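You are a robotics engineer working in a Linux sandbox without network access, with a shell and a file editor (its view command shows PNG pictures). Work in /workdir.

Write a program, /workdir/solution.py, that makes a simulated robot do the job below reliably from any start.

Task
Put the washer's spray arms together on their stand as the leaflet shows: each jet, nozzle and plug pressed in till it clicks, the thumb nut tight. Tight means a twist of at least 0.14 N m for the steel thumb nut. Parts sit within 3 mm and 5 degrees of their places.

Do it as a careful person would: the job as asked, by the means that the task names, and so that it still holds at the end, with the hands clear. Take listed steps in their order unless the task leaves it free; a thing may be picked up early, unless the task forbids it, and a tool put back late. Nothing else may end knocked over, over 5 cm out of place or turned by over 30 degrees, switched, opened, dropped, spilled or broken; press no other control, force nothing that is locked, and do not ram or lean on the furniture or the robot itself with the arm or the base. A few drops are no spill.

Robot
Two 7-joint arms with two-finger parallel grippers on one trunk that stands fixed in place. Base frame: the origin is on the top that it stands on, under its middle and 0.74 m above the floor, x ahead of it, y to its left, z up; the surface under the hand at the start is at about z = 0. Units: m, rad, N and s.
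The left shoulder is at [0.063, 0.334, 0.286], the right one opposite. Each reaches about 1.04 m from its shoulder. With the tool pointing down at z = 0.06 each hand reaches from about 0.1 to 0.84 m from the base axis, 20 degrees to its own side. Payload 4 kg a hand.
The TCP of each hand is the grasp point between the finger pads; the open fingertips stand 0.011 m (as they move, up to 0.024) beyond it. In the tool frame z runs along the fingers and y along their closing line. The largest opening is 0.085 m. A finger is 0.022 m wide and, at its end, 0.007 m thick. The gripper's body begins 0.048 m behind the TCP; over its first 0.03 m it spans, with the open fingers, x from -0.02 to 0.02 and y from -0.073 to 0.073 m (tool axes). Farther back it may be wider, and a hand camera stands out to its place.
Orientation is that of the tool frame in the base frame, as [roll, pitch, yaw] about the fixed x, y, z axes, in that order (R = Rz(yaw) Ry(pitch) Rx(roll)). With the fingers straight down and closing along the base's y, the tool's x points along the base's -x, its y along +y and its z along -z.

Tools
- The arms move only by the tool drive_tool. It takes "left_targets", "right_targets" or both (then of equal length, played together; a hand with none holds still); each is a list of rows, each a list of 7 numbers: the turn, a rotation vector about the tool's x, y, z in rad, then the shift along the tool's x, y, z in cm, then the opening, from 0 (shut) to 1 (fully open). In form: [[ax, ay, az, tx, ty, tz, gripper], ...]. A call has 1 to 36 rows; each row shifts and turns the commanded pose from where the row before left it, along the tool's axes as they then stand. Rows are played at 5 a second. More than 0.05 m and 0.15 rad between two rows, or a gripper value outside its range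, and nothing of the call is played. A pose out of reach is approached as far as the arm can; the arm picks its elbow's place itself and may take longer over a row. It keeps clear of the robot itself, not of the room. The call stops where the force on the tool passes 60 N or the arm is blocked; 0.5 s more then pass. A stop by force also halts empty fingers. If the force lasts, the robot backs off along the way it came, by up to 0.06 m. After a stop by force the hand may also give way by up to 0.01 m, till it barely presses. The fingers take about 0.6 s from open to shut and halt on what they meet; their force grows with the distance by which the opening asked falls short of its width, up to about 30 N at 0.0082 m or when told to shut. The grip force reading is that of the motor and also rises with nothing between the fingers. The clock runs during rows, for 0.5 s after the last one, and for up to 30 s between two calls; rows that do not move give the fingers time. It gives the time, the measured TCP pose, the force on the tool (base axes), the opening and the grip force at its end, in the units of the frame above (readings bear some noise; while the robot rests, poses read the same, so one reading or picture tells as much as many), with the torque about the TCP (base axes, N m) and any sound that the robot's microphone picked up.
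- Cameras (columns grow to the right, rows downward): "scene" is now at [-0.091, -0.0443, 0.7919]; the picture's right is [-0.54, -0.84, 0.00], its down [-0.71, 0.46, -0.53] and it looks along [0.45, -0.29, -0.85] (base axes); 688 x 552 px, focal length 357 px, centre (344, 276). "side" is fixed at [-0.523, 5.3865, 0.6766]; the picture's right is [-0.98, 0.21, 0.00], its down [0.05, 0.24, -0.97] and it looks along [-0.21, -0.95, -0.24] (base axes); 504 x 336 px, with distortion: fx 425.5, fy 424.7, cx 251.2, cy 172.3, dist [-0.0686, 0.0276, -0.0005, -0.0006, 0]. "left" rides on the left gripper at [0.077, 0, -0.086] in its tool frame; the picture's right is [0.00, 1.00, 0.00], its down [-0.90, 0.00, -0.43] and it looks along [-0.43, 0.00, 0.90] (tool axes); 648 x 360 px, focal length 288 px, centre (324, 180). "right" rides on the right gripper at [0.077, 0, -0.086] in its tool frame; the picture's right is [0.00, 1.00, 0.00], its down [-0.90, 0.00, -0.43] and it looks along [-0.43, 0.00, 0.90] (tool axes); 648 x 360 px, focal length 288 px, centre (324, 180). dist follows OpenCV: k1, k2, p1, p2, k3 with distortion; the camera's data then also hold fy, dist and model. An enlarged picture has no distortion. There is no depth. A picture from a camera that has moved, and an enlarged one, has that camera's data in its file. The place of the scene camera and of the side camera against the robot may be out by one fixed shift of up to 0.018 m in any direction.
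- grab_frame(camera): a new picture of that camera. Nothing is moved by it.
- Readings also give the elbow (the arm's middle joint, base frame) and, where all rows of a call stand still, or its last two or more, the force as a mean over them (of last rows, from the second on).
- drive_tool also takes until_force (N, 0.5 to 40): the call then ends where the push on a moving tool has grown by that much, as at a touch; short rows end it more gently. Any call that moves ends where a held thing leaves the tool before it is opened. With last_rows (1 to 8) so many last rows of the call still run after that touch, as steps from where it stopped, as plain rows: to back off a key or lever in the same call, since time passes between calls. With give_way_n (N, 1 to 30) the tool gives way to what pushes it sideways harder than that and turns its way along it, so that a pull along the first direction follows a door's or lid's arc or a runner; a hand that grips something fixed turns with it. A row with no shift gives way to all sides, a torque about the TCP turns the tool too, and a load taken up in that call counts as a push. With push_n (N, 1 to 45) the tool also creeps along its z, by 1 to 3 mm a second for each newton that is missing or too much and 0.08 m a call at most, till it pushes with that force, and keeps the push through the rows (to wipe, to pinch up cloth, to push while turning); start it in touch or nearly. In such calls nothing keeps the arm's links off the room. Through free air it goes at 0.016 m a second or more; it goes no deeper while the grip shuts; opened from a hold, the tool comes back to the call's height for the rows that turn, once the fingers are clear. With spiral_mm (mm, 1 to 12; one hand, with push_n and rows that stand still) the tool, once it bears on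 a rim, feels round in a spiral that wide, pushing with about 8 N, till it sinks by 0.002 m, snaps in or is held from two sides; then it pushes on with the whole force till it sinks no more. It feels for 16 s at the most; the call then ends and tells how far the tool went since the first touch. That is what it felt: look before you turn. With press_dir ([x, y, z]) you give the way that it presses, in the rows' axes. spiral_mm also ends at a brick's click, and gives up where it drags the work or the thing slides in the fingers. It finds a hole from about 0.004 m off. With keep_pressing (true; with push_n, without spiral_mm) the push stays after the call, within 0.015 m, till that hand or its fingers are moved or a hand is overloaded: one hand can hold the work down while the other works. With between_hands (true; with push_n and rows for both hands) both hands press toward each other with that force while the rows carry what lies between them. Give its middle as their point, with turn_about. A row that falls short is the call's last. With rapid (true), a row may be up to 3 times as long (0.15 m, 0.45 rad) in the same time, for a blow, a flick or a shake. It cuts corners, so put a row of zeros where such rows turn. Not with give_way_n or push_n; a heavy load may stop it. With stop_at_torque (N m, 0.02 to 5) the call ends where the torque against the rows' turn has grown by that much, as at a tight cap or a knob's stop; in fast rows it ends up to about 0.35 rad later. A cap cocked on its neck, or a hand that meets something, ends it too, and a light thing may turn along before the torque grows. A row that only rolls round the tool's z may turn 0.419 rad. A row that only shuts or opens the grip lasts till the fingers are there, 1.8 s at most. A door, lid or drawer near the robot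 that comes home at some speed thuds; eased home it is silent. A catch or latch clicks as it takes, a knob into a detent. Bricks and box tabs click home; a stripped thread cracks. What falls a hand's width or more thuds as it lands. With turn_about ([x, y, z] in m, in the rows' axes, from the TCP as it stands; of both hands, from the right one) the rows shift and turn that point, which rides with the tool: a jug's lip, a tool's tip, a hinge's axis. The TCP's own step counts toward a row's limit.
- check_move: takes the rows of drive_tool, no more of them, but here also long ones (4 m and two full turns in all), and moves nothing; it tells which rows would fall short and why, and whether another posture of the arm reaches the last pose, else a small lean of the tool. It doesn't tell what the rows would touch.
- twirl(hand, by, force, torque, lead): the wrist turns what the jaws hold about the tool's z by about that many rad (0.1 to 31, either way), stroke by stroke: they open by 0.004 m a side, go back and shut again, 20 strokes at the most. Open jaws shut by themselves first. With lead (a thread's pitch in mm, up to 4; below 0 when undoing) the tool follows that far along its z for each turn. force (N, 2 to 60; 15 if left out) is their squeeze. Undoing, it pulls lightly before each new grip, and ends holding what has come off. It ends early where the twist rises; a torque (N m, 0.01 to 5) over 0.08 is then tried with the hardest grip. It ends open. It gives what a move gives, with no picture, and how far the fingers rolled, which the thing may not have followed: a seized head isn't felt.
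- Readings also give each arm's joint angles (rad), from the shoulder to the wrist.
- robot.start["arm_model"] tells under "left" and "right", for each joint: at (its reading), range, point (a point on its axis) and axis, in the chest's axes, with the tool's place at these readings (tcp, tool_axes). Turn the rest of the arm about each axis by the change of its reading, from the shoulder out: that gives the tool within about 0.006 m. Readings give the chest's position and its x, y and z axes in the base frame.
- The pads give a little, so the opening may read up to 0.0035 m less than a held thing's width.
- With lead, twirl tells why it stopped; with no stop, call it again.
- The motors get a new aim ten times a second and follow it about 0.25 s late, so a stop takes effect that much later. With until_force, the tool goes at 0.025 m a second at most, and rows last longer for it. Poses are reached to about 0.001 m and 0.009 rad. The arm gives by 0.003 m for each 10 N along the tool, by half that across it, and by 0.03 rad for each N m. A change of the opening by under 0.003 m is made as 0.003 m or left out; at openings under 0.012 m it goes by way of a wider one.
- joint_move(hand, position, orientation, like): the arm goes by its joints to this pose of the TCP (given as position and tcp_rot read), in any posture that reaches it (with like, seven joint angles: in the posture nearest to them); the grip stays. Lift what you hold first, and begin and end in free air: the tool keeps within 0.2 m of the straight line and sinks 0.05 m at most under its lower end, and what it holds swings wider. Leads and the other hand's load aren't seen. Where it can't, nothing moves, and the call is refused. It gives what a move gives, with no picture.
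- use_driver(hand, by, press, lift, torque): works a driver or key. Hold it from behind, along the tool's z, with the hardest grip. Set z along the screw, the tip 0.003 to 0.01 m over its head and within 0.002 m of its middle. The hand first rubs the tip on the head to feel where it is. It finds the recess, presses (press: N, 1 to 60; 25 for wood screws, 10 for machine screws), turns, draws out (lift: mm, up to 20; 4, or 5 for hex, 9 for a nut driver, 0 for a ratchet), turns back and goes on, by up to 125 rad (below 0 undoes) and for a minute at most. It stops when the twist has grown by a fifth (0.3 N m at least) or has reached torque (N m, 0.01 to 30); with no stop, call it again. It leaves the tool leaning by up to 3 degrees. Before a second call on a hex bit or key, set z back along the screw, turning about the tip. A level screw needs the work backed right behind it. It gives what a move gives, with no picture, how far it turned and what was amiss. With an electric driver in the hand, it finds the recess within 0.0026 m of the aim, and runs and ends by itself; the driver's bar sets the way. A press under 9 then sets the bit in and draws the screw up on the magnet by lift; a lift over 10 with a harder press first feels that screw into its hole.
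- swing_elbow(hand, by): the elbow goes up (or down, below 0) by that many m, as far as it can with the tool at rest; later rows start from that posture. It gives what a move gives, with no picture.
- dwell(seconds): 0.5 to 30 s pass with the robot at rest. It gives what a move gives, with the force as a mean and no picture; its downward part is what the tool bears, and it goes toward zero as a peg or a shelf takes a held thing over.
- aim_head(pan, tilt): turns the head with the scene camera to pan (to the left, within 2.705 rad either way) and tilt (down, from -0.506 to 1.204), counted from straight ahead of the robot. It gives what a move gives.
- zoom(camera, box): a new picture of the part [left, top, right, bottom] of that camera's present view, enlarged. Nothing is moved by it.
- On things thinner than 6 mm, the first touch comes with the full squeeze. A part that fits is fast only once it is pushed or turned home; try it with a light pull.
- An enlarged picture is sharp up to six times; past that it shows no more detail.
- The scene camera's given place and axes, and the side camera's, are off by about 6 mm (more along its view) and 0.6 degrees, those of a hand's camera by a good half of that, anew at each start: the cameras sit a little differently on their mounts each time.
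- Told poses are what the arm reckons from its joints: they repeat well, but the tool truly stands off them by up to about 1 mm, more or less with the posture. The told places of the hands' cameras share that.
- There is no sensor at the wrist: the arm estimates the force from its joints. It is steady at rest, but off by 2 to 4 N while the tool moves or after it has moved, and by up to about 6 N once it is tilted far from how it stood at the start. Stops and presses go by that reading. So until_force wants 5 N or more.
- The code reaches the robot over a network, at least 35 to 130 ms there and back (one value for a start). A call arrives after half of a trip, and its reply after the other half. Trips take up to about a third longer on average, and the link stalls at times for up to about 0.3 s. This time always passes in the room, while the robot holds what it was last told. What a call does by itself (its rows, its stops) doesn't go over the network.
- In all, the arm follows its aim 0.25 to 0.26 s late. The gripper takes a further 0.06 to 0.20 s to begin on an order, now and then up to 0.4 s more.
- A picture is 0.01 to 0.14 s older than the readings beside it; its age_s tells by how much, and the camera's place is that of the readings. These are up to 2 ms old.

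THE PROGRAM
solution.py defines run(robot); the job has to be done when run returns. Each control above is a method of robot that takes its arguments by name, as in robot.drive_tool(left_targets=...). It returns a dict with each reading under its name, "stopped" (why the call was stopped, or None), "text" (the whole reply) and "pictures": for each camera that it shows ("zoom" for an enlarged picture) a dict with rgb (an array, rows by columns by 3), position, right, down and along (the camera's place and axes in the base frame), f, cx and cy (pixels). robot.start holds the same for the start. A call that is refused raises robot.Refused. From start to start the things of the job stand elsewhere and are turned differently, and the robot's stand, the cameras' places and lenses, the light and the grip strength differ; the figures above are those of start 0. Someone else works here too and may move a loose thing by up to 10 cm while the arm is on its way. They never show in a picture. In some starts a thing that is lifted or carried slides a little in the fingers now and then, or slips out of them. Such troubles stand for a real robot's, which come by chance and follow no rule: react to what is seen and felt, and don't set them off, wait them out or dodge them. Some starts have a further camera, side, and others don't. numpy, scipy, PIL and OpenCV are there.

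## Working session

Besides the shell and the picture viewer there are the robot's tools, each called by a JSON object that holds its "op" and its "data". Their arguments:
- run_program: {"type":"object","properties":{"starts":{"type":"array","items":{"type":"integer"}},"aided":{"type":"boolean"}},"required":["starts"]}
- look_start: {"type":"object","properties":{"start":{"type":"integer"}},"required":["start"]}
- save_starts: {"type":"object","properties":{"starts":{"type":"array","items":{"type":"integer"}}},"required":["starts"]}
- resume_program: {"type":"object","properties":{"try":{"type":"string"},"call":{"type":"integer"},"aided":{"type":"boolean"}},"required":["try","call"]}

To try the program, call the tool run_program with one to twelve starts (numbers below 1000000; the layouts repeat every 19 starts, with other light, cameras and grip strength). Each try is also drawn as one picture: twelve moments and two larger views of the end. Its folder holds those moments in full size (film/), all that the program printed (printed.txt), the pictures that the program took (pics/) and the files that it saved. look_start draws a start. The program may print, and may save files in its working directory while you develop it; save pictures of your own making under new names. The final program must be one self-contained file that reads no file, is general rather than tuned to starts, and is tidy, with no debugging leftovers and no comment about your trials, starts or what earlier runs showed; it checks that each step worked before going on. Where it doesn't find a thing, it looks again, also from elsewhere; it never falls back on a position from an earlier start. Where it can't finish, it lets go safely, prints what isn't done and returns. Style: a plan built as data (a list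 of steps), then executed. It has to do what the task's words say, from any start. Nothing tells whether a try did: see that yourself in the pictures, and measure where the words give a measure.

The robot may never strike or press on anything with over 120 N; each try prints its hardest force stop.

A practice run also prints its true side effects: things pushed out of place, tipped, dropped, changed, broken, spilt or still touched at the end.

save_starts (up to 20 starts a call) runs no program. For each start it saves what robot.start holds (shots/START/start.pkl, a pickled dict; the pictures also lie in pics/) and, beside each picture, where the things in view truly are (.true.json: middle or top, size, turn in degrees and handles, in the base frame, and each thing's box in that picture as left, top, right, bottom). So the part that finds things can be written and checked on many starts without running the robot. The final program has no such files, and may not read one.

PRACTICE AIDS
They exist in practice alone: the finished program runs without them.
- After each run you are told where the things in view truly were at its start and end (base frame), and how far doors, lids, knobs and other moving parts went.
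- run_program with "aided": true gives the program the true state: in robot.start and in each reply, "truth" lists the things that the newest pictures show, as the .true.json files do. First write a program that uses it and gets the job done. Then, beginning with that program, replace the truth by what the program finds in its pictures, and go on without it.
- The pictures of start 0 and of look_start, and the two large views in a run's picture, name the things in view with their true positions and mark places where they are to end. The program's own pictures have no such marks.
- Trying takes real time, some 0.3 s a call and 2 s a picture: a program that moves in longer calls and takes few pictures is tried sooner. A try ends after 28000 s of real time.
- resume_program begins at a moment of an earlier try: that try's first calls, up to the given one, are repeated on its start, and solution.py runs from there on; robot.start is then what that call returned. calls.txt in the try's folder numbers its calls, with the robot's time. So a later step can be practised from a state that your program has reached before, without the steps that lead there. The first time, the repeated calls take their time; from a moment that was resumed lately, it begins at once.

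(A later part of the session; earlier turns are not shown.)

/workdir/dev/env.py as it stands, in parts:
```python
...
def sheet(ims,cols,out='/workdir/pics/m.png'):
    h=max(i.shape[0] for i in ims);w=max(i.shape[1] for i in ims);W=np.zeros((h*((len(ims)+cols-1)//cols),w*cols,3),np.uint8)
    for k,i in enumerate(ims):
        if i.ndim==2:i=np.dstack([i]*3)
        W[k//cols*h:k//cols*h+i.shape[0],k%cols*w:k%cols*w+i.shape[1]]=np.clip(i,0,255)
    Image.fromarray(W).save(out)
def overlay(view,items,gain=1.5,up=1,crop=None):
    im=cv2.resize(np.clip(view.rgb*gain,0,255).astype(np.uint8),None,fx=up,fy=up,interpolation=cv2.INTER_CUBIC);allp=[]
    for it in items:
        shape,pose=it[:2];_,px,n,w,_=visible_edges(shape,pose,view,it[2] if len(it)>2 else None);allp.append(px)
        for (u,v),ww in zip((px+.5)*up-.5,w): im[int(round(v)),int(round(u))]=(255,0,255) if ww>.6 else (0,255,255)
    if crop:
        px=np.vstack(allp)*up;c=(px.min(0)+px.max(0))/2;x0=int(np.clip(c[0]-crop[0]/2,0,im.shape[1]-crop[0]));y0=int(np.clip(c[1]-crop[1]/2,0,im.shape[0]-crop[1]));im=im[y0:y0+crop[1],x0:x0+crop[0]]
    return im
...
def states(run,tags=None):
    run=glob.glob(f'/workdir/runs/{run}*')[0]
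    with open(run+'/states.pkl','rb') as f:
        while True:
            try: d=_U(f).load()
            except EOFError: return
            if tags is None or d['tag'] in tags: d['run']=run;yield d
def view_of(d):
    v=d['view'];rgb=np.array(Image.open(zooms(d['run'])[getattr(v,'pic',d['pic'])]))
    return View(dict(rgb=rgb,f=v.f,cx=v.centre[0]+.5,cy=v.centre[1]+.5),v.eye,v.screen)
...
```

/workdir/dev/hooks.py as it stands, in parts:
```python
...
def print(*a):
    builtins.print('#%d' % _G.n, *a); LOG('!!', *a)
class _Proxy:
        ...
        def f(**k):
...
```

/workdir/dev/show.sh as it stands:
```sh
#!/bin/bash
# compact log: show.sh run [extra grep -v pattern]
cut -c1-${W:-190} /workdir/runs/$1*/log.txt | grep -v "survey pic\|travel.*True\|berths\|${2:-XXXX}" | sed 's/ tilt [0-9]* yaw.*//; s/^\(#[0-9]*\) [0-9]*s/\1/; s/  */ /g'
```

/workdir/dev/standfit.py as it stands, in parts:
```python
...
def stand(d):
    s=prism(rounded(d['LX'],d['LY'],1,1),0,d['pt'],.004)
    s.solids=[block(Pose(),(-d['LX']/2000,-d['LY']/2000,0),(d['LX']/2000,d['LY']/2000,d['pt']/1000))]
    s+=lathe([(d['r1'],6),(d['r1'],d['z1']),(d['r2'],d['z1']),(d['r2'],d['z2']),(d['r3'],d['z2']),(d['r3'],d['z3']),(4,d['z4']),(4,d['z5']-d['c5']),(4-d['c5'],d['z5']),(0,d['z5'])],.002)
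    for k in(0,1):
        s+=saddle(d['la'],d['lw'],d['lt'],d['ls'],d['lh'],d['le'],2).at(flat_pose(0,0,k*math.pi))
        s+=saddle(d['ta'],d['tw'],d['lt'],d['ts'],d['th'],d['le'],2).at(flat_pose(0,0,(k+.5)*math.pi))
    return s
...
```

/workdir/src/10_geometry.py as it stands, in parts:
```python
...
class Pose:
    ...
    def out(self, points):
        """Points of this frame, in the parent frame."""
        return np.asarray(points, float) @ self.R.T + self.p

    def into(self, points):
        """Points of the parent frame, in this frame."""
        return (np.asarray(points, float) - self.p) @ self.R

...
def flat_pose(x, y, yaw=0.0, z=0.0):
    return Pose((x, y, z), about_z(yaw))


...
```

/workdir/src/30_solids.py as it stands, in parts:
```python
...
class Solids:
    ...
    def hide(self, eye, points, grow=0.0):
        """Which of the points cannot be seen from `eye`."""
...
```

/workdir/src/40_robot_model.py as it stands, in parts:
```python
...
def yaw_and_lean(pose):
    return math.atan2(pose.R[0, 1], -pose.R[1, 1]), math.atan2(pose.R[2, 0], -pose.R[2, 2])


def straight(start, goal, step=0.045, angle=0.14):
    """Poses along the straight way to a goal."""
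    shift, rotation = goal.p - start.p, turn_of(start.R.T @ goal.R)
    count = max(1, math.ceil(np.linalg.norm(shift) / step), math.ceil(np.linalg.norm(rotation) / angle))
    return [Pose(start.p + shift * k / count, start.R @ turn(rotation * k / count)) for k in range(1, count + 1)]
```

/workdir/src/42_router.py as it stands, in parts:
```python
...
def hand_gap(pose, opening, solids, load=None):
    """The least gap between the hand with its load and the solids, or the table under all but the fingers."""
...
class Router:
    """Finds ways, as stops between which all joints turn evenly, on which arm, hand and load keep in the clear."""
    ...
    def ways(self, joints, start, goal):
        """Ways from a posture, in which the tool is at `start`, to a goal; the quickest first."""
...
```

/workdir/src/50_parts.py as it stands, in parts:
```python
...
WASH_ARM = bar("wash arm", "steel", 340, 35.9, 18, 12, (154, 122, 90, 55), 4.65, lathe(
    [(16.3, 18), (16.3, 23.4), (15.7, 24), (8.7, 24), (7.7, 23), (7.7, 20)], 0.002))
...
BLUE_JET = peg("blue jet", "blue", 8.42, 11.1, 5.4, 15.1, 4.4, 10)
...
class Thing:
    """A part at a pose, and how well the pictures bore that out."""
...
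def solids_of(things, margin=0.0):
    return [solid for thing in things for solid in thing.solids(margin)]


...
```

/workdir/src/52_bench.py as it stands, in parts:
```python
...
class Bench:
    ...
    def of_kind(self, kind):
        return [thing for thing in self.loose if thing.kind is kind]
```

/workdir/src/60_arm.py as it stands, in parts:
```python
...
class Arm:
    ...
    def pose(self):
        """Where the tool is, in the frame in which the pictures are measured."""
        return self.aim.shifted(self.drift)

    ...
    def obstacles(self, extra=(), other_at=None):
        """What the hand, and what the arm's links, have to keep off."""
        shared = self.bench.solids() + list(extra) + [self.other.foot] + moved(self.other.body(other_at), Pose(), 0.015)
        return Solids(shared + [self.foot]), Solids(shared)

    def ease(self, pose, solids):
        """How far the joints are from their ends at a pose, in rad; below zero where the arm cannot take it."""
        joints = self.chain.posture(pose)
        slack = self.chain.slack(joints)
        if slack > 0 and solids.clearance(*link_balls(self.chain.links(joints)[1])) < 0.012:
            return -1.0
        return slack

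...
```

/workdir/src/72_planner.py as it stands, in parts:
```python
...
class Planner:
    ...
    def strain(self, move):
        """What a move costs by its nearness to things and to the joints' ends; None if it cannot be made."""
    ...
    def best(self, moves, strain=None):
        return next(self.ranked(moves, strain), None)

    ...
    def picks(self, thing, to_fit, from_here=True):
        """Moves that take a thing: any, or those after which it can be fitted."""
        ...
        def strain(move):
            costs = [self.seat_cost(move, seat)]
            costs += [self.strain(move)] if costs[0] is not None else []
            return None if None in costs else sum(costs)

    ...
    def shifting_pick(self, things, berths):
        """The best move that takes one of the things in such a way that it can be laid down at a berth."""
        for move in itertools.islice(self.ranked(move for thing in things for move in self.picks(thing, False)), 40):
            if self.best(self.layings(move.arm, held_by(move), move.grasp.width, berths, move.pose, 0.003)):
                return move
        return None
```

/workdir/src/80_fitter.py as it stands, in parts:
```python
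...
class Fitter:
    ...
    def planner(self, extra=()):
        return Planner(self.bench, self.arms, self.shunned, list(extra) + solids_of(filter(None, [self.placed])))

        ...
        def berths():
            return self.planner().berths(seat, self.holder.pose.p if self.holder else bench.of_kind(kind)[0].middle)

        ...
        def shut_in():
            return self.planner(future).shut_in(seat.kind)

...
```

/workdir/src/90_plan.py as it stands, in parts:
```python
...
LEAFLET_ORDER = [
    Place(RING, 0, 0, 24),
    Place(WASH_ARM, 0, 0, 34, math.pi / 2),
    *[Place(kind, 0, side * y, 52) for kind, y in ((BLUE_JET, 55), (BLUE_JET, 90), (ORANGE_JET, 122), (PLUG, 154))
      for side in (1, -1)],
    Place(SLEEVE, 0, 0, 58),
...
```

{"op": "run_program", "data": {"starts": [1,2,3,4,5,6]}}

```text
start 1: the program ran to its end; ended at 328 s after 118 calls; force stops 0; side effects: none; picture: runs/037_start1/film.png
truly, at the start (base frame, m): bearing ring middle [0.514, 0.225, 0.005], turned 58.0 degrees; wide wash arm middle [0.293, 0.109, 0.012], turned -3.0 degrees; spacer sleeve middle [0.539, -0.237, 0.011], turned 83.0 degrees; narrow rinse arm middle [0.462, -0.437, 0.008], turned 42.0 degrees; steel thumb nut middle [0.516, -0.295, 0.008], turned -108.0 degrees; red rinse nozzle middle [0.583, -0.608, 0.007], turned -20.0 degrees; blue wash jet middle [0.434, 0.002, 0.008], turned 77.0 degrees; blue wash jet middle [0.437, -0.166, 0.014], turned -134.0 degrees; blue wash jet middle [0.082, 0.065, 0.009], turned -110.0 degrees; blue wash jet middle [0.187, 0.262, 0.009], turned -7.0 degrees; orange wash jet middle [0.035, 0.138, 0.009], turned 47.0 degrees; orange wash jet middle [0.525, -0.046, 0.009], turned 154.0 degrees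; black end plug middle [0.332, -0.135, 0.015], turned 13.0 degrees; black end plug middle [0.445, 0.043, 0.009], turned 153.0 degrees; leaflet middle [0.687, -0.182, 0.133], turned -90.0 degrees; nozzle board middle [0.289, -0.505, 0.007], turned -90.0 degrees
truly, at the end (base frame, m): bearing ring middle [0.375, -0.15, 0.029], turned -3.0 degrees; wide wash arm middle [0.374, -0.151, 0.046], turned 90.0 degrees; spacer sleeve middle [0.539, -0.237, 0.011], turned 83.0 degrees; narrow rinse arm middle [0.462, -0.437, 0.008], turned 42.0 degrees; steel thumb nut middle [0.516, -0.295, 0.008], turned -108.0 degrees; red rinse nozzle middle [0.078, -0.432, 0.007], turned -106.0 degrees; red rinse nozzle middle [0.205, -0.358, 0.007], turned 136.0 degrees; blue wash jet middle [0.181, -0.074, 0.009], turned 89.0 degrees; blue wash jet middle [0.437, -0.166, 0.014], turned -134.0 degrees; blue wash jet middle [0.082, 0.065, 0.009], turned -110.0 degrees; blue wash jet middle [0.187, 0.262, 0.009], turned -7.0 degrees; orange wash jet middle [0.035, 0.138, 0.009], turned 47.0 degrees; orange wash jet middle [0.525, -0.046, 0.009], turned 154.0 degrees; black end plug middle [0.332, -0.135, 0.015], turned 13.0 degrees; black end plug middle [0.445, 0.043, 0.009], turned 153.0 degrees; leaflet middle [0.687, -0.182, 0.133], turned -90.0 degrees
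#53 counts [1, 1, 1, 1, 1, 1, 2, 2, 4, 4] 2
#69 keep the blue jet within reach: there is no way to take the blue jet
#69 keep the blue jet within reach: there is no way to take the blue jet
#69 keep the blue jet within reach: there is no way to take the blue jet
#69 keep the blue jet within reach: there is no way to take the blue jet

start 2: the program ran to its end; ended at 864 s after 272 calls; force stops 0; side effects: none; picture: runs/037_start2/film.png
truly, at the start (base frame, m): bearing ring middle [0.506, -0.012, 0.005], turned 155.0 degrees; wide wash arm middle [0.393, 0.13, 0.012], turned -1.0 degrees; spacer sleeve middle [0.163, -0.274, 0.011], turned 7.0 degrees; narrow rinse arm middle [0.42, -0.366, 0.008], turned -91.0 degrees; brass bush middle [0.393, -0.509, 0.004], turned -68.0 degrees; steel thumb nut middle [0.466, -0.431, 0.008], turned 85.0 degrees; red rinse nozzle middle [0.301, -0.322, 0.007], turned -54.0 degrees; red rinse nozzle middle [0.265, -0.387, 0.007], turned 178.0 degrees; red rinse nozzle middle [0.527, -0.459, 0.007], turned -21.0 degrees; red rinse nozzle middle [0.136, -0.217, 0.007], turned 174.0 degrees; blue wash jet middle [0.145, 0.043, 0.009], turned 172.0 degrees; blue wash jet middle [0.211, -0.034, 0.009], turned -143.0 degrees; blue wash jet middle [0.324, 0.356, 0.009], turned 90.0 degrees; blue wash jet middle [0.359, -0.068, 0.015], turned -147.0 degrees; orange wash jet middle [0.188, 0.167, 0.009], turned -143.0 degrees; orange wash jet middle [0.439, 0.024, 0.009], turned 11.0 degrees
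truly, at the end (base frame, m): bearing ring middle [0.374, -0.149, 0.029], turned 139.0 degrees; wide wash arm middle [0.375, -0.15, 0.046], turned -90.0 degrees; spacer sleeve middle [0.163, -0.274, 0.011], turned 7.0 degrees; narrow rinse arm middle [0.42, -0.366, 0.008], turned -91.0 degrees; brass bush middle [0.393, -0.509, 0.004], turned -68.0 degrees; steel thumb nut middle [0.466, -0.431, 0.008], turned 85.0 degrees; red rinse nozzle middle [0.301, -0.322, 0.007], turned -54.0 degrees; red rinse nozzle middle [0.265, -0.387, 0.007], turned 178.0 degrees; red rinse nozzle middle [0.527, -0.459, 0.007], turned -21.0 degrees; red rinse nozzle middle [0.136, -0.217, 0.007], turned 174.0 degrees; blue wash jet middle [0.145, 0.043, 0.009], turned 172.0 degrees; blue wash jet middle [0.211, -0.034, 0.009], turned -143.0 degrees; blue wash jet middle [0.324, 0.356, 0.009], turned 90.0 degrees; blue wash jet middle [0.359, -0.068, 0.015], turned -147.0 degrees; orange wash jet middle [0.188, 0.167, 0.009], turned -143.0 degrees; orange wash jet middle [0.439, 0.024, 0.009], turned 11.0 degrees
#28 counts [1, 1, 1, 1, 1, 1, 2, 2, 4, 4] 2
#37 keep the blue jet within reach: there is no way to take the blue jet
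#37 keep the blue jet within reach: there is no way to take the blue jet
#37 keep the blue jet within reach: there is no way to take the blue jet
#37 keep the blue jet within reach: there is no way to take the blue jet
#79 fit the wash arm: drive_tool was refused: row 1 steps farther than a row can; nothing moved
#81 fit the wash arm: the left arm was stopped: stopped (left hand): the held thing left the tool; the commanded pose is now the measured one
#82 the wash arm has slipped from the fingers
#269 fit the wash arm: no wash arm is to be seen
#269 fit the wash arm: no wash arm is to be seen
#269 fit the wash arm: no wash arm is to be seen
#269 fit the wash arm: no wash arm is to be seen
#269 fit the wash arm: no wash arm is to be seen
#269 fit the wash arm: no wash arm is to be seen
#269 fit the wash arm: no wash arm is to be seen
#269 fit the wash arm: no wash arm is to be seen
#269 fit the wash arm: no wash arm is to be seen
#269 fit the wash arm: no wash arm is to be seen
#271 Not done: fit the wash arm; fit the blue jet; fit the blue jet; fit the blue jet; fit the blue jet; fit the orange jet; fit the orange jet; fit the black end plug; fit the black end plug; fit the spacer sleeve; fit the rinse arm; fit the red nozzle; fit the red nozzle; fit the red nozzle; fit the red nozzle; fit the brass bush; fit the thumb nut

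start 3: the program ran to its end; ended at 255 s after 105 calls; force stops 0; side effects: none; picture: runs/037_start3/film.png
truly, at the start (base frame, m): bearing ring middle [0.37, -0.055, 0.005], turned -73.0 degrees; wide wash arm middle [0.361, 0.01, 0.012], turned -1.0 degrees; spacer sleeve middle [0.286, -0.719, 0.011], turned 59.0 degrees; narrow rinse arm middle [0.204, -0.457, 0.008], turned 84.0 degrees; brass bush middle [0.421, -0.487, 0.004], turned -92.0 degrees; steel thumb nut middle [0.437, -0.732, 0.008], turned 26.0 degrees; red rinse nozzle middle [0.374, -0.512, 0.007], turned 90.0 degrees; red rinse nozzle middle [0.514, -0.517, 0.007], turned 0.0 degrees; red rinse nozzle middle [0.525, -0.629, 0.007], turned -129.0 degrees; red rinse nozzle middle [0.377, -0.607, 0.007], turned 8.0 degrees; blue wash jet middle [0.461, -0.099, 0.013], turned 91.0 degrees; blue wash jet middle [0.482, 0.121, 0.009], turned 108.0 degrees; blue wash jet middle [0.11, 0.167, 0.009], turned 44.0 degrees; blue wash jet middle [0.27, -0.184, 0.015], turned 90.0 degrees; orange wash jet middle [0.214, -0.195, 0.009], turned -112.0 degrees; orange wash jet middle [0.103, -0.18, 0.009], turned 154.0 degrees
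truly, at the end (base frame, m): bearing ring middle [0.374, -0.25, 0.029], turned -43.0 degrees; wide wash arm middle [0.374, -0.251, 0.046], turned 90.0 degrees; narrow rinse arm middle [0.204, -0.457, 0.008], turned 84.0 degrees; brass bush middle [0.421, -0.487, 0.004], turned -92.0 degrees; steel thumb nut middle [0.437, -0.732, 0.008], turned 26.0 degrees; red rinse nozzle middle [0.374, -0.512, 0.007], turned 90.0 degrees; red rinse nozzle middle [0.514, -0.517, 0.007], turned 0.0 degrees; red rinse nozzle middle [0.525, -0.629, 0.007], turned -129.0 degrees; red rinse nozzle middle [0.377, -0.607, 0.007], turned 8.0 degrees; blue wash jet middle [0.461, -0.099, 0.013], turned 91.0 degrees; blue wash jet middle [0.482, 0.121, 0.009], turned 108.0 degrees; blue wash jet middle [0.11, 0.167, 0.009], turned 44.0 degrees; blue wash jet middle [0.27, -0.184, 0.015], turned 90.0 degrees; orange wash jet middle [0.214, -0.195, 0.009], turned -112.0 degrees; orange wash jet middle [0.103, -0.18, 0.009], turned 154.0 degrees; black end plug middle [0.615, 0.015, 0.009], turned -24.0 degrees
#25 counts [1, 1, 1, 1, 1, 1, 2, 2, 4, 4] 2
#83 fit the wash arm: the fingers met something by the wash arm

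start 4: the program ran to its end; ended at 264 s after 102 calls; force stops 0; side effects: none; picture: runs/037_start4/film.png
truly, at the start (base frame, m): bearing ring middle [0.566, 0.299, 0.005], turned -34.0 degrees; wide wash arm middle [0.17, 0.15, 0.012], turned 173.0 degrees; spacer sleeve middle [0.323, -0.238, 0.011], turned -90.0 degrees; narrow rinse arm middle [0.286, -0.294, 0.008], turned -94.0 degrees; brass bush middle [0.409, -0.36, 0.004], turned 130.0 degrees; steel thumb nut middle [0.292, -0.441, 0.008], turned -17.0 degrees; red rinse nozzle middle [0.109, -0.216, 0.007], turned 45.0 degrees; red rinse nozzle middle [0.241, -0.229, 0.007], turned -128.0 degrees; blue wash jet middle [0.138, -0.019, 0.009], turned -3.0 degrees; blue wash jet middle [0.225, -0.062, 0.015], turned 2.0 degrees; blue wash jet middle [0.424, 0.246, 0.009], turned -11.0 degrees; blue wash jet middle [0.124, 0.221, 0.009], turned -39.0 degrees; orange wash jet middle [0.318, -0.02, 0.015], turned -21.0 degrees; orange wash jet middle [0.355, 0.331, 0.009], turned 11.0 degrees; black end plug middle [0.229, 0.435, 0.009], turned -33.0 degrees; black end plug middle [0.356, 0.409, 0.009], turned -57.0 degrees
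truly, at the end (base frame, m): bearing ring middle [0.274, -0.05, 0.029], turned -104.0 degrees; wide wash arm middle [0.274, -0.051, 0.046], turned -90.0 degrees; spacer sleeve middle [0.323, -0.238, 0.011], turned -90.0 degrees; narrow rinse arm middle [0.286, -0.294, 0.008], turned -94.0 degrees; brass bush middle [0.409, -0.36, 0.004], turned 130.0 degrees; steel thumb nut middle [0.292, -0.441, 0.008], turned -17.0 degrees; red rinse nozzle middle [0.109, -0.216, 0.007], turned 45.0 degrees; red rinse nozzle middle [0.241, -0.229, 0.007], turned -128.0 degrees; red rinse nozzle middle [0.198, -0.486, 0.007], turned -18.0 degrees; blue wash jet middle [0.138, -0.019, 0.009], turned -3.0 degrees; blue wash jet middle [0.225, -0.062, 0.015], turned 2.0 degrees; blue wash jet middle [0.424, 0.246, 0.009], turned -11.0 degrees; blue wash jet middle [0.124, 0.221, 0.009], turned -39.0 degrees; orange wash jet middle [0.41, 0.152, 0.008], turned 89.0 degrees; orange wash jet middle [0.355, 0.331, 0.009], turned 11.0 degrees; black end plug middle [0.229, 0.435, 0.009], turned -33.0 degrees
#27 counts [1, 1, 1, 1, 1, 1, 2, 2, 4, 4] 2
#53 keep the blue jet within reach: there is no way to take the blue jet
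#53 keep the blue jet within reach: there is no way to take the blue jet
#53 keep the blue jet within reach: there is no way to take the blue jet
#53 keep the blue jet within reach: there is no way to take the blue jet

start 5: the program ran to its end; ended at 289 s after 113 calls; force stops 0; side effects: none; picture: runs/037_start5/film.png
truly, at the start (base frame, m): bearing ring middle [0.177, 0.149, 0.005], turned -132.0 degrees; wide wash arm middle [0.392, 0.104, 0.012], turned -2.0 degrees; spacer sleeve middle [0.388, -0.657, 0.011], turned -137.0 degrees; narrow rinse arm middle [0.432, -0.307, 0.008], turned -79.0 degrees; brass bush middle [0.503, -0.529, 0.004], turned -82.0 degrees; steel thumb nut middle [0.133, -0.138, 0.008], turned -38.0 degrees; red rinse nozzle middle [0.475, -0.44, 0.007], turned -85.0 degrees; red rinse nozzle middle [0.22, -0.204, 0.007], turned -136.0 degrees; red rinse nozzle middle [0.234, -0.303, 0.007], turned -169.0 degrees; blue wash jet middle [0.16, -0.05, 0.009], turned 16.0 degrees; blue wash jet middle [0.495, 0.052, 0.009], turned 98.0 degrees; blue wash jet middle [0.095, 0.125, 0.009], turned 39.0 degrees; blue wash jet middle [0.554, 0.254, 0.009], turned -18.0 degrees; orange wash jet middle [0.383, 0.317, 0.009], turned 167.0 degrees; orange wash jet middle [0.21, -0.014, 0.009], turned -66.0 degrees; black end plug middle [0.407, -0.11, 0.015], turned 0.0 degrees
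truly, at the end (base frame, m): wide wash arm middle [0.374, -0.149, 0.046], turned -90.0 degrees; spacer sleeve middle [0.388, -0.657, 0.011], turned -137.0 degrees; narrow rinse arm middle [0.432, -0.307, 0.008], turned -79.0 degrees; brass bush middle [0.503, -0.529, 0.004], turned -82.0 degrees; steel thumb nut middle [0.133, -0.138, 0.008], turned -38.0 degrees; red rinse nozzle middle [0.043, -0.426, 0.007], turned -157.0 degrees; red rinse nozzle middle [0.475, -0.44, 0.007], turned -85.0 degrees; red rinse nozzle middle [0.22, -0.204, 0.007], turned -136.0 degrees; red rinse nozzle middle [0.234, -0.303, 0.007], turned -169.0 degrees; blue wash jet middle [0.16, -0.05, 0.009], turned 16.0 degrees; blue wash jet middle [0.495, 0.052, 0.009], turned 98.0 degrees; blue wash jet middle [0.095, 0.125, 0.009], turned 39.0 degrees; blue wash jet middle [0.554, 0.254, 0.009], turned -18.0 degrees; orange wash jet middle [0.383, 0.317, 0.009], turned 167.0 degrees; orange wash jet middle [0.21, -0.014, 0.009], turned -66.0 degrees; black end plug middle [0.22, -0.116, 0.009], turned -180.0 degrees
#28 counts [1, 1, 1, 1, 1, 1, 2, 2, 4, 4] 2

start 6: the program ran to its end; ended at 299 s after 134 calls; force stops 0; side effects: none; picture: runs/037_start6/film.png
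truly, at the start (base frame, m): bearing ring middle [0.524, -0.351, 0.005], turned -170.0 degrees; wide wash arm middle [0.384, -0.2, 0.012], turned 0.0 degrees; spacer sleeve middle [0.28, -0.63, 0.011], turned -14.0 degrees; narrow rinse arm middle [0.094, -0.512, 0.008], turned 145.0 degrees; brass bush middle [0.38, -0.891, 0.004], turned 20.0 degrees; steel thumb nut middle [0.503, -0.543, 0.008], turned 21.0 degrees; red rinse nozzle middle [0.344, -0.408, 0.013], turned 12.0 degrees; red rinse nozzle middle [0.341, -0.632, 0.007], turned 89.0 degrees; red rinse nozzle middle [0.424, -0.551, 0.013], turned 67.0 degrees; red rinse nozzle middle [0.435, -0.625, 0.007], turned -21.0 degrees; blue wash jet middle [0.181, -0.179, 0.009], turned -156.0 degrees; blue wash jet middle [0.419, -0.416, 0.015], turned 90.0 degrees; blue wash jet middle [0.33, 0.023, 0.009], turned -152.0 degrees; blue wash jet middle [0.579, -0.015, 0.009], turned 25.0 degrees; orange wash jet middle [0.427, -0.279, 0.009], turned 36.0 degrees; orange wash jet middle [0.628, -0.093, 0.009], turned -51.0 degrees
truly, at the end (base frame, m): bearing ring middle [0.375, -0.45, 0.029], turned -171.0 degrees; wide wash arm middle [0.374, -0.449, 0.046], turned -90.0 degrees; spacer sleeve middle [0.28, -0.63, 0.011], turned -14.0 degrees; narrow rinse arm middle [0.094, -0.512, 0.008], turned 145.0 degrees; steel thumb nut middle [0.503, -0.543, 0.008], turned 21.0 degrees; red rinse nozzle middle [0.22, -0.373, 0.007], turned 120.0 degrees; red rinse nozzle middle [0.426, -0.686, 0.007], turned 149.0 degrees; blue wash jet middle [0.181, -0.179, 0.009], turned -156.0 degrees; blue wash jet middle [0.221, -0.526, 0.009], turned 180.0 degrees; blue wash jet middle [0.33, 0.023, 0.009], turned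 -152.0 degrees; blue wash jet middle [0.579, -0.015, 0.009], turned 25.0 degrees; orange wash jet middle [0.427, -0.279, 0.009], turned 36.0 degrees; orange wash jet middle [0.628, -0.093, 0.009], turned -51.0 degrees; black end plug middle [0.216, -0.28, 0.009], turned 124.0 degrees; black end plug middle [0.491, -0.273, 0.009], turned -143.0 degrees; leaflet middle [0.669, -0.458, 0.133], turned -93.0 degrees
#29 counts [1, 1, 1, 1, 1, 1, 2, 2, 4, 4] 2
```

```bash
cd /workdir; tail -qn1 runs/037*/log.txt; ls -l --time-style=full-iso runs/037*/log.txt | awk '{print $7,$9}'; python3 - <<'P'
exec(open('dev/env.py').read())
ims=[cv2.resize(np.array(Image.open(f).convert('RGB')),(600,420)) for f in sorted(glob.glob('runs/037*/leaflet.png'))]
sheet(ims,3)
P
```

```text
#118 328s END real 482 cpu 158
#271 864s END real 1001 cpu 358
#105 255s END real 347 cpu 87
#102 264s END real 422 cpu 139
#113 289s END real 389 cpu 99
#133 299s END real 408 cpu 107
22:42:57.792159982 runs/037_start1/log.txt
22:51:57.684159982 runs/037_start2/log.txt
22:40:40.008159982 runs/037_start3/log.txt
22:42:15.560159982 runs/037_start4/log.txt
22:41:24.597404642 runs/037_start5/log.txt
22:41:40.852627147 runs/037_start6/log.txt
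```

View /workdir/pics/m.png

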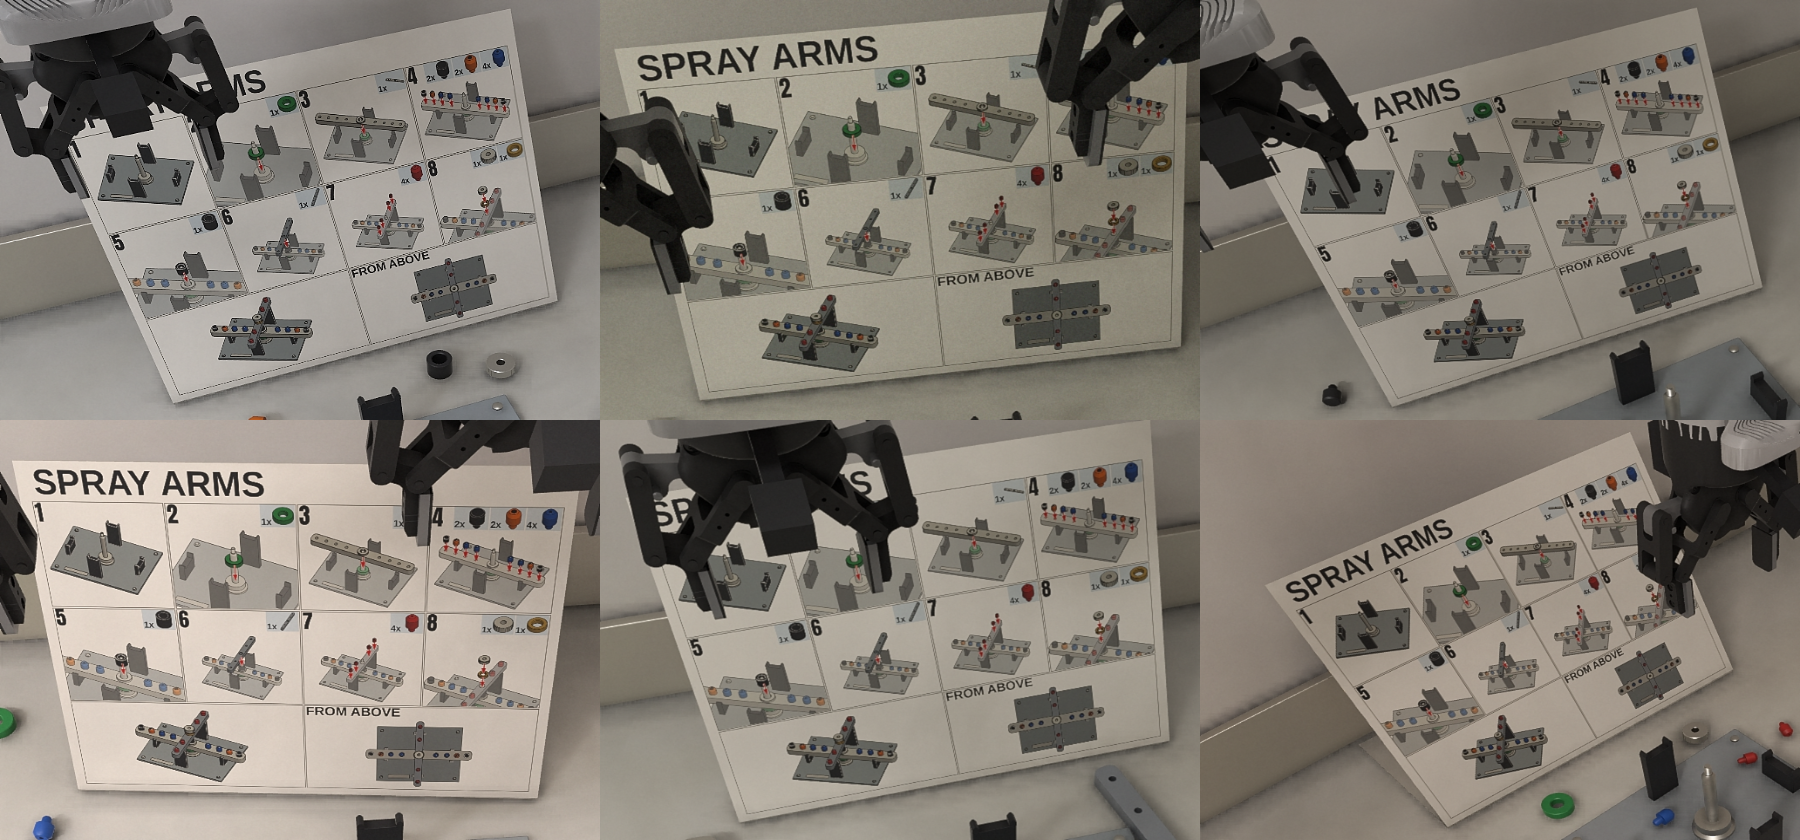

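```bash
cd /workdir && W=230 dev/show.sh 037_start2 "XXX" | awk -F'[# ]' '$2>60 && $2<84'; W=200 dev/show.sh 037_start3 | awk -F'[# ]' '$2>72 && $2<95'; cat > /tmp/a.py <<'P'
exec(open('dev/env.py').read())
for s in (1,2,4):
    d=next(states('037_start%d'%s,['step'])); f=d['fitter']; b=f.bench
    for t in b.of_kind(BLUE_JET):
        l=b.stand.into(t.middle)
        if abs(l[0])<.11 and abs(l[1])<.14:
            pl=f.planner(); ms=list(pl.picks(t,False)); 
            print(s,l*1000,'axis',b.stand.R.T@t.axis,'merit %.2f'%t.merit,len(ms))
            for arm in f.arms:
                fh=pl.obstacles[arm][0]
                g=sorted([(round(1000*hand_gap(m.pose,m.opening,fh),1),round(1000*hand_gap(m.hover,m.opening,fh),1),tuple(np.round(np.degrees(yaw_and_lean(m.pose))).tolist()),round(1000*m.opening),round(arm.ease(m.pose,pl.obstacles[arm][1]),2),bool(fh.hide(m.hover.out(arm.mount.p),m.watch).any())) for m in ms if m.arm is arm],reverse=True)
                print(arm.side,[tuple(float(x) if not isinstance(x,(tuple,bool)) else x for x in y) for y in g[:5]])
P
python3 /tmp/a.py; grep -n "def hand_gap" -B22 -A16 src/40*
```

```text
#66 feel short 1.1 F [1.9 0.7 1.7] w 43.2
#68 gripped wash arm (0.02, -0.2) cost 2.02 w 36.0
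#72 hold pic 25 sup 0.57 seen 0.53 size 0.9 moved [ 2.1 -0.2 3.1] [ 0.1 1.9 -0.3] 
#72 seat pic 25 sup 0.44 seen 0.33 size -0.4 shift [0.7 1.9 0.4] yaw -0.59
#75 hold pic 26 sup 0.55 seen 0.53 size 0.6 moved [-0.6 0.1 0.5] [ 0.3 -0.3 -0.2] 
#75 seat pic 26 sup 0.41 seen 0.32 size -0.3 shift [0.7 1.8 0.4] yaw -0.58
#79 >> drive_tool {'until_force': 8.0} ["stopped in row 18 (left hand): the force on the tool changed by as much as was asked; the commanded pose now lies on the row's line, as far along as the tool got"]
#79 feel short 5.6 F [ 0.8 -3.3 -3.8] w 36.0
#79 REFUSED drive_tool row 1 steps farther than a row can; nothing moved
#79 !! fit the wash arm: drive_tool was refused: row 1 steps farther than a row can; nothing moved
#81 >> joint_move {'hand': 'left', 'position': [0.36689152139109726, 0.08939036948220942, 0.19933533638689802], 'like': [0.5583179467103875, 0.43365525908575486, 0.0, 1.6958952839364474, -0.1443386275584196, 1.197803503460761
#81 !! fit the wash arm: the left arm was stopped: stopped (left hand): the held thing left the tool; the commanded pose is now the measured one
#82 !! the wash arm has slipped from the fingers
#82 search wash arm 1 [ 0.4 -0.1 0.1]
#75 seat pic 23 sup 0.86 seen 0.24 size 0.1 shift [ 0.5 2.4 -0. ] yaw -0.00
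#75 seated pic 23 sup 0.88 seen 0.88 size -0.2 height -0.2 tilt 0.9 
#75 STEP fit the wash arm (0, 0, 34) real 269 cpu 71
#82 >> drive_tool {'until_force': 8.0} ["stopped in row 23 (left hand): the force on the tool changed by as much as was asked; the commanded pose now lies on the row's line, as far along as the t
#82 feel short 12.5 F [ 0.8 -0.3 0.3] w 47.9
#83 !! fit the wash arm: the fingers met something by the wash arm
#92 feel short 0.4 F [-0.1 1.5 1. ] w 47.9
#94 gripped wash arm (0.02, -0.2) cost 1.14 w 36.1
1 [ 65.067 -19.719  14.265] axis [ 0.72  -0.694  0.   ] merit 0.82 632
left [(-0.3, -0.3, (46.0, 0.0), 32.0, 0.71, True), (-0.3, -0.3, (-134.0, 0.0), 32.0, 0.71, False), (-0.7, -0.7, (46.0, 17.0), 32.0, 0.76, False), (-0.7, -0.7, (-134.0, -17.0), 32.0, 0.76, False), (-0.9, 6.6, (46.0, 57.0), 37.0, 0.14, False)]
right [(-0.3, -0.3, (46.0, 0.0), 32.0, 0.2, True), (-0.3, -0.3, (-134.0, 0.0), 32.0, 0.2, False), (-0.7, -0.7, (46.0, 17.0), 32.0, -0.16, False), (-0.7, -0.7, (-134.0, -17.0), 32.0, -0.16, False), (-0.9, 6.6, (46.0, 57.0), 37.0, -0.1, False)]
2 [-8.365 85.023 14.157] axis [0.829 0.559 0.   ] merit 0.85 632
left [(-4.2, -1.8, (56.0, 0.0), 29.0, 0.4, False), (-4.2, -1.8, (-124.0, 0.0), 29.0, 0.4, False), (-4.3, -1.4, (56.0, 0.0), 24.0, 0.4, False), (-4.3, -1.4, (-124.0, 0.0), 24.0, 0.4, False), (-4.5, 2.6, (56.0, 17.0), 29.0, 0.63, False)]
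right [(-4.2, -1.8, (56.0, 0.0), 29.0, 0.18, False), (-4.2, -1.8, (-124.0, 0.0), 29.0, 0.17, False), (-4.3, -1.4, (56.0, 0.0), 24.0, 0.18, False), (-4.3, -1.4, (-124.0, 0.0), 24.0, 0.17, False), (-4.5, 2.6, (56.0, 17.0), 29.0, -0.19, False)]
4 [-53.611 -13.251  14.232] axis [-1.    -0.015 -0.   ] merit 0.84 632
left [(1.8, 4.8, (-10.0, 0.0), 29.0, 0.23, False), (1.8, 2.6, (1.0, 0.0), 29.0, 0.23, False), (1.5, 3.4, (-10.0, 0.0), 24.0, 0.23, False), (1.5, 2.7, (1.0, 0.0), 24.0, 0.23, False), (-0.1, -0.1, (12.0, 17.0), 29.0, -1.0, False)]
right [(1.8, 4.8, (-10.0, 0.0), 29.0, -0.01, False), (1.8, 2.6, (1.0, 0.0), 29.0, -0.01, False), (1.5, 3.4, (-10.0, 0.0), 24.0, -0.01, False), (1.5, 2.7, (1.0, 0.0), 24.0, -0.01, False), (-0.1, -0.1, (12.0, 17.0), 29.0, -0.03, False)]
```

```bash
cd /workdir && awk -F'[# ]' '$2>75 && $2<93' runs/037_start3/log.txt | cut -c1-130; cat > /tmp/a.py <<'P'
exec(open('dev/env.py').read())
ims=[]
for d in states('037_start3',['survey']):
    if 76<d['n']<92:
        v=view_of(d); ims.append(overlay(v,[(t.kind.shape,t.pose) for t in d['bench'].of_kind(WASH_ARM)],1.2))
sheet(ims,2)
d=next(states('037_start4',['step'])); f=d['fitter']; b=f.bench
t=[t for t in b.of_kind(BLUE_JET) if np.linalg.norm(t.middle-b.stand.p)<.1][0]
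pl=f.planner(); print(pl.best(pl.picks(t,False)) is not None)
for m in pl.picks(t,False):
    fh=pl.obstacles[m.arm][0]
    if m.arm.side=='left' and hand_gap(m.pose,m.opening,fh)>.001: print([round(1000*hand_gap(p,m.opening,fh),1) for p in straight(m.pose,m.hover,.006)],pl.strain(m))
P
python3 /tmp/a.py; grep -n "def hand_gap" -A16 src/*.py | cut -d- -f3-
```

```text
#77 198s  travel left True [383.4   8.6 116.7] yaw 178 lean 11 0.1s
#79 198s   survey pic 24 4.2s loose 17 boards 2 ['m0.83 [ 1.8  1.8 -0.2] ']
#82 209s >> drive_tool {'until_force': 8.0} ["stopped in row 23 (left hand): the force on the tool changed by as much as was asked
#82 209s  feel short 12.5 F [ 0.8 -0.3  0.3] w 47.9
#83 210s !! fit the wash arm: the fingers met something by the wash arm
#84 221s  travel left True [385.3  10.4 116.7] yaw -1 lean -11 0.1s
#86 221s   survey pic 25 3.3s loose 17 boards 2 []
#87 226s  travel left True [289.7 -14.9 116.7] yaw -2 lean -11 0.1s
#89 226s   survey pic 26 4.0s loose 17 boards 2 ['m0.79 [ 0.5  0.5 -0. ] ']
#92 237s  feel short 0.4 F [-0.1  1.5  1. ] w 47.9
True
[np.float64(2.6), np.float64(2.6), np.float64(2.6), np.float64(2.6), np.float64(2.6), np.float64(2.6)] 0.9858456599818652
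[np.float64(2.6), np.float64(2.7), np.float64(2.7), np.float64(2.7), np.float64(2.7), np.float64(2.7)] 0.9779939358686895
[np.float64(1.9), np.float64(2.6), np.float64(2.8), np.float64(4.0), np.float64(4.1), np.float64(4.8)] 1.1365069686940847
[np.float64(1.6), np.float64(1.9), np.float64(1.9), np.float64(2.5), np.float64(2.5), np.float64(3.4)] 1.1874549071027318
src/42_router.py:6:def hand_gap(pose, opening, solids, load=None):
    """The least gap between the hand with its load and the solids, or the table under all but the fingers."""
    clusters = hand_balls(round(opening * 1000)) + ([] if load is None else [(load.points, 0.0)])
    gap = min(pose.out(points)[:, 2].min() - radius for points, radius in clusters[1:])
    for points, radius in clusters:
        if gap < 0:
            break
        gap = min(gap, solids.clearance(pose.out(points), radius))
    return gap


class Router:
    """Finds ways, as stops between which all joints turn evenly, on which arm, hand and load keep in the clear."""

    def __init__(self, chain, opening, load, for_hand, for_links):
        self.chain, self.opening, self.load, self.for_hand, self.for_links = chain, opening, load, for_hand, for_links
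        self.lowest = np.vstack([hand_balls(round(opening * 1000))[0][0]] + ([load.points] if load else []))
```

View /workdir/pics/m.png

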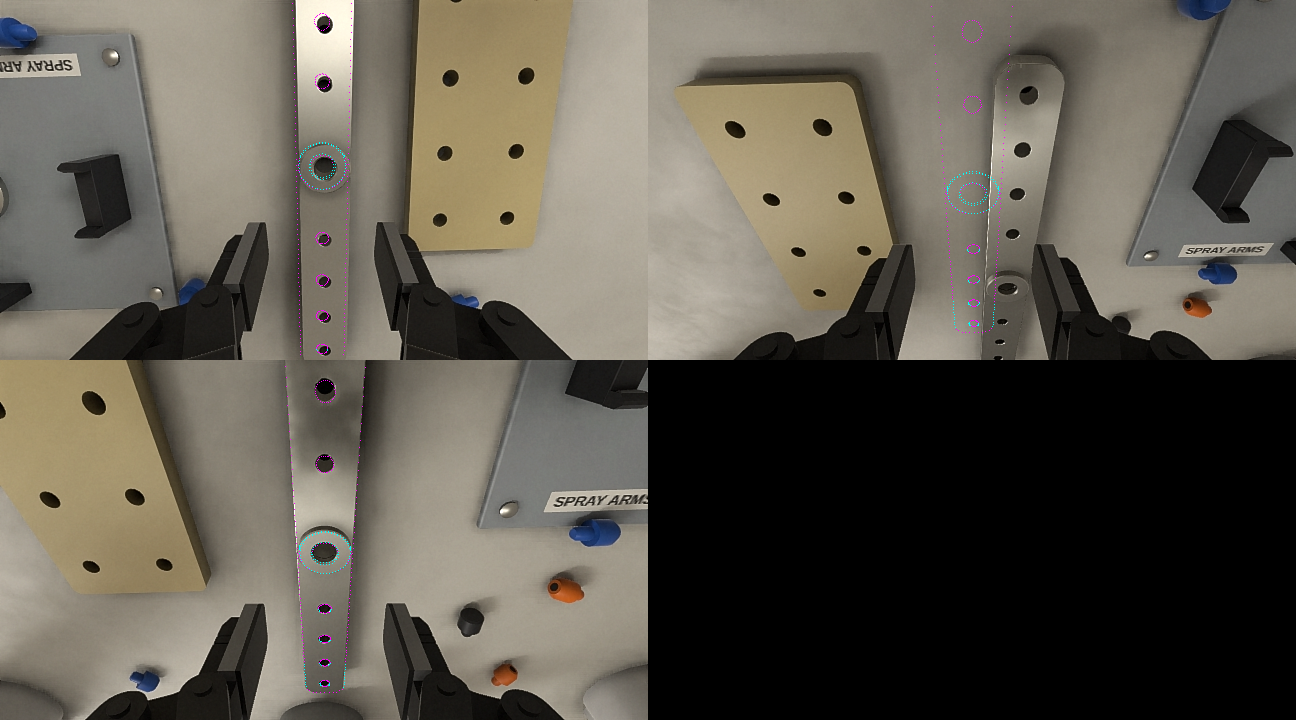

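```bash
cd /workdir && cat > /tmp/a.py <<'P'
exec(open('dev/env.py').read())
d=next(states('037_start4',['step'])); f=d['fitter']; b=f.bench
seats=[Thing(p.kind, b.stand * flat_pose(p.x / 1000, p.y / 1000, p.yaw, p.z / 1000)) for p in LEAFLET_ORDER]
t=[t for t in b.of_kind(BLUE_JET) if np.linalg.norm(t.middle-b.stand.p)<.1][0]
fut=solids_of(seats[:5]); be=f.planner(fut).berths(seats[5],t.middle); print(len(be), f.planner(fut).shut_in(BLUE_JET)==[t])
pl=f.planner(); print(pl.shifting_pick([t],be)); print(len(f.shunned),[ (m.arm.side,m.pose.p) for m in f.shunned])
m=pl.best(pl.picks(t,False)); arm=m.arm; print(m.hover.p,yaw_and_lean(m.hover),arm.joints,arm.pose.p)
r=Router(arm.chain,m.opening,None,*arm.obstacles((),arm.other.home)); print(next(r.ways(arm.joints,arm.pose,m.hover),None))
P
python3 /tmp/a.py; grep "^#5[0-3] " runs/037_start4/log.txt | cut -c1-150 | head; sed -n '/^class Router/,$p' src/42_router.py
```

```text
91 True
None
0 []
[ 0.223 -0.062  0.066] (0.017464941299938683, 0.0) [ 0.466  0.579 -0.009  2.037  0.012  0.522  2.658] [0.406 0.151 0.056]
[(<__main__.Pose object at 0x7f477b312330>, array([ 1.178,  0.377,  0.   ,  1.732,  0.   ,  1.033, -1.195])), (<__main__.Pose object at 0x7f477914c4d0>, array([ 1.178,  0.609,  0.   ,  1.907,  0.   ,  0.625, -1.195]))]
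#51 154s  feel short 0.7 F [-1.   1.3  1.8] w 16.9
#53 156s  laid down [130.  200.    8.4]
#53 156s STEP keep the blue jet within reach  real 252 cpu 79
#53 156s  berths 91 10.1s
#53 156s !! keep the blue jet within reach: there is no way to take the blue jet
#53 156s  berths 91 9.6s
#53 156s !! keep the blue jet within reach: there is no way to take the blue jet
#53 156s  berths 91 8.6s
#53 156s !! keep the blue jet within reach: there is no way to take the blue jet
#53 156s  berths 91 9.7s
class Router:
    """Finds ways, as stops between which all joints turn evenly, on which arm, hand and load keep in the clear."""

    def __init__(self, chain, opening, load, for_hand, for_links):
        self.chain, self.opening, self.load, self.for_hand, self.for_links = chain, opening, load, for_hand, for_links
        self.lowest = np.vstack([hand_balls(round(opening * 1000))[0][0]] + ([load.points] if load else []))

    def gap(self, pose):
        return hand_gap(pose, self.opening, self.for_hand, self.load)

    def room(self, joints):
        """The tool's pose in a posture; and the gaps round the hand, under it and round the links."""
        tool, links = self.chain.links(joints)
        return tool, np.array([self.gap(tool), tool.out(self.lowest)[:, 2].min(),
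                               self.for_links.clearance(*link_balls(links))])

    def is_straight(self, joints, start, goal):
        """Whether the tool may simply go straight to a goal close by."""
        posture = self.chain.posture(goal)
        if posture is None or np.abs(posture - joints).max() > 0.6 or not start.is_near(goal, 0.06, 0.6):
            return False
        least = min(0.004, self.gap(start) - 0.0005, self.gap(goal) - 0.0005)
        return all(self.gap(pose) >= least for pose in straight(start, goal, 0.006, 0.04))

    def is_free(self, first, last):
        """Whether there is room between two postures: near them as much as they have, and more farther on."""
        tools = [self.chain.forward(first + share * (last - first))[0] for share in np.linspace(0, 1, 5)]
        length = sum(np.dot(a.apart(b), (1.0, 0.2)) for a, b in zip(tools, tools[1:]))
        ends = [self.room(first), self.room(last)]
        shares = (1 - np.cos(math.pi * ticks(length + 0.05, 0.014))) / 2
        for share in itertools.chain(*(shares[k::4] for k in (2, 0, 1, 3))):
            tool, gaps = self.room(first + share * (last - first))
            needs = [room - 0.001 + np.linalg.norm(tool.p - end.p) * np.array([0.06, 0.3, 0.0]) for end, room in ends]
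            if np.any(gaps < np.min(needs + [(WAY_GAP, WAY_HEIGHT, WAY_GAP)], axis=0)):
                return False
        return True

    def stops(self, poses):
        """Those of the poses at which the arm may stop on its way, each with its posture."""
        postures = [(pose, self.chain.posture(pose)) for pose in poses]
        return [(pose, joints) for pose, joints in postures
                if self.chain.slack(joints) > 0.12 and self.room(joints)[1].min() > 0.003]

    def stops_over(self, pose):
        inward = unit(self.chain.shoulder - pose.p) * LEVEL
        return self.stops([pose.raised(height) for height in (0.035, 0.08, 0.14, 0.22)]
                          + [pose.shifted(-0.08 * pose.R[:, 2]), pose.shifted(0.1 * UP + 0.08 * inward)])

    def stops_between(self, first, last):
        """Stops with the fingers down, high over the bench."""
        poses = []
        for share, roll_share, (radius, height) in itertools.product(
                (0.0, 0.5, 1.0), (0.0, 1.0), ((0.45, 0.22), (0.3, 0.3), (0.45, 0.38))):
            bearing = self.chain.sense * (first[0] + share * (last[0] - first[0]))
            roll = self.chain.sense * (first[6] + roll_share * (last[6] - first[6]))
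            poses.append(Pose(self.chain.shoulder + radius * heading(bearing), tool_axes(bearing + roll)).at_height(height))
        return self.stops(poses)

    def ways(self, joints, start, goal):
        """Ways from a posture, in which the tool is at `start`, to a goal; the quickest first."""
        first, last = (start, joints), (goal, self.chain.posture(goal))
        if last[1] is None or self.gap(goal) < 0:
            return
        choices = [[[]] + [[stop] for stop in stops] for stops in (
            self.stops_over(start), self.stops_between(joints, last[1]), self.stops_over(goal))]
        ways = [list(zip([first, *up, *across, *down], [*up, *across, *down, last]))
                for up, across, down in itertools.product(*choices)]
        verdicts = {}
        for way in sorted(ways, key=lambda legs: sum(0.3 + np.abs(b[1] - a[1]).max() for a, b in legs)):
            for a, b in sorted(way, key=lambda leg: verdicts.get((leg[0][0], leg[1][0]), 0.5)):
                if (a[0], b[0]) not in verdicts:
                    verdicts[a[0], b[0]] = self.is_free(a[1], b[1])
                if not verdicts[a[0], b[0]]:
                    break
            else:
                yield [stop for a, b in way for stop in self.pieces(a[1], b[1]) + [b]]

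    def pieces(self, first, last):
        """Stops that part a long swing, so that the tool never strays far from a straight line."""
        for count in itertools.count(1):
            postures = np.linspace(first, last, 2 * count + 1)
            tools = [self.chain.forward(joints)[0] for joints in postures]
            strays = np.array([b.p - (a.p + c.p) / 2 for a, b, c in zip(tools[::2], tools[1::2], tools[2::2])])
            if np.linalg.norm(strays, axis=1).max() < 0.15 and strays[:, 2].min() > -0.035:
                return list(zip(tools, postures))[2:-1:2]
```

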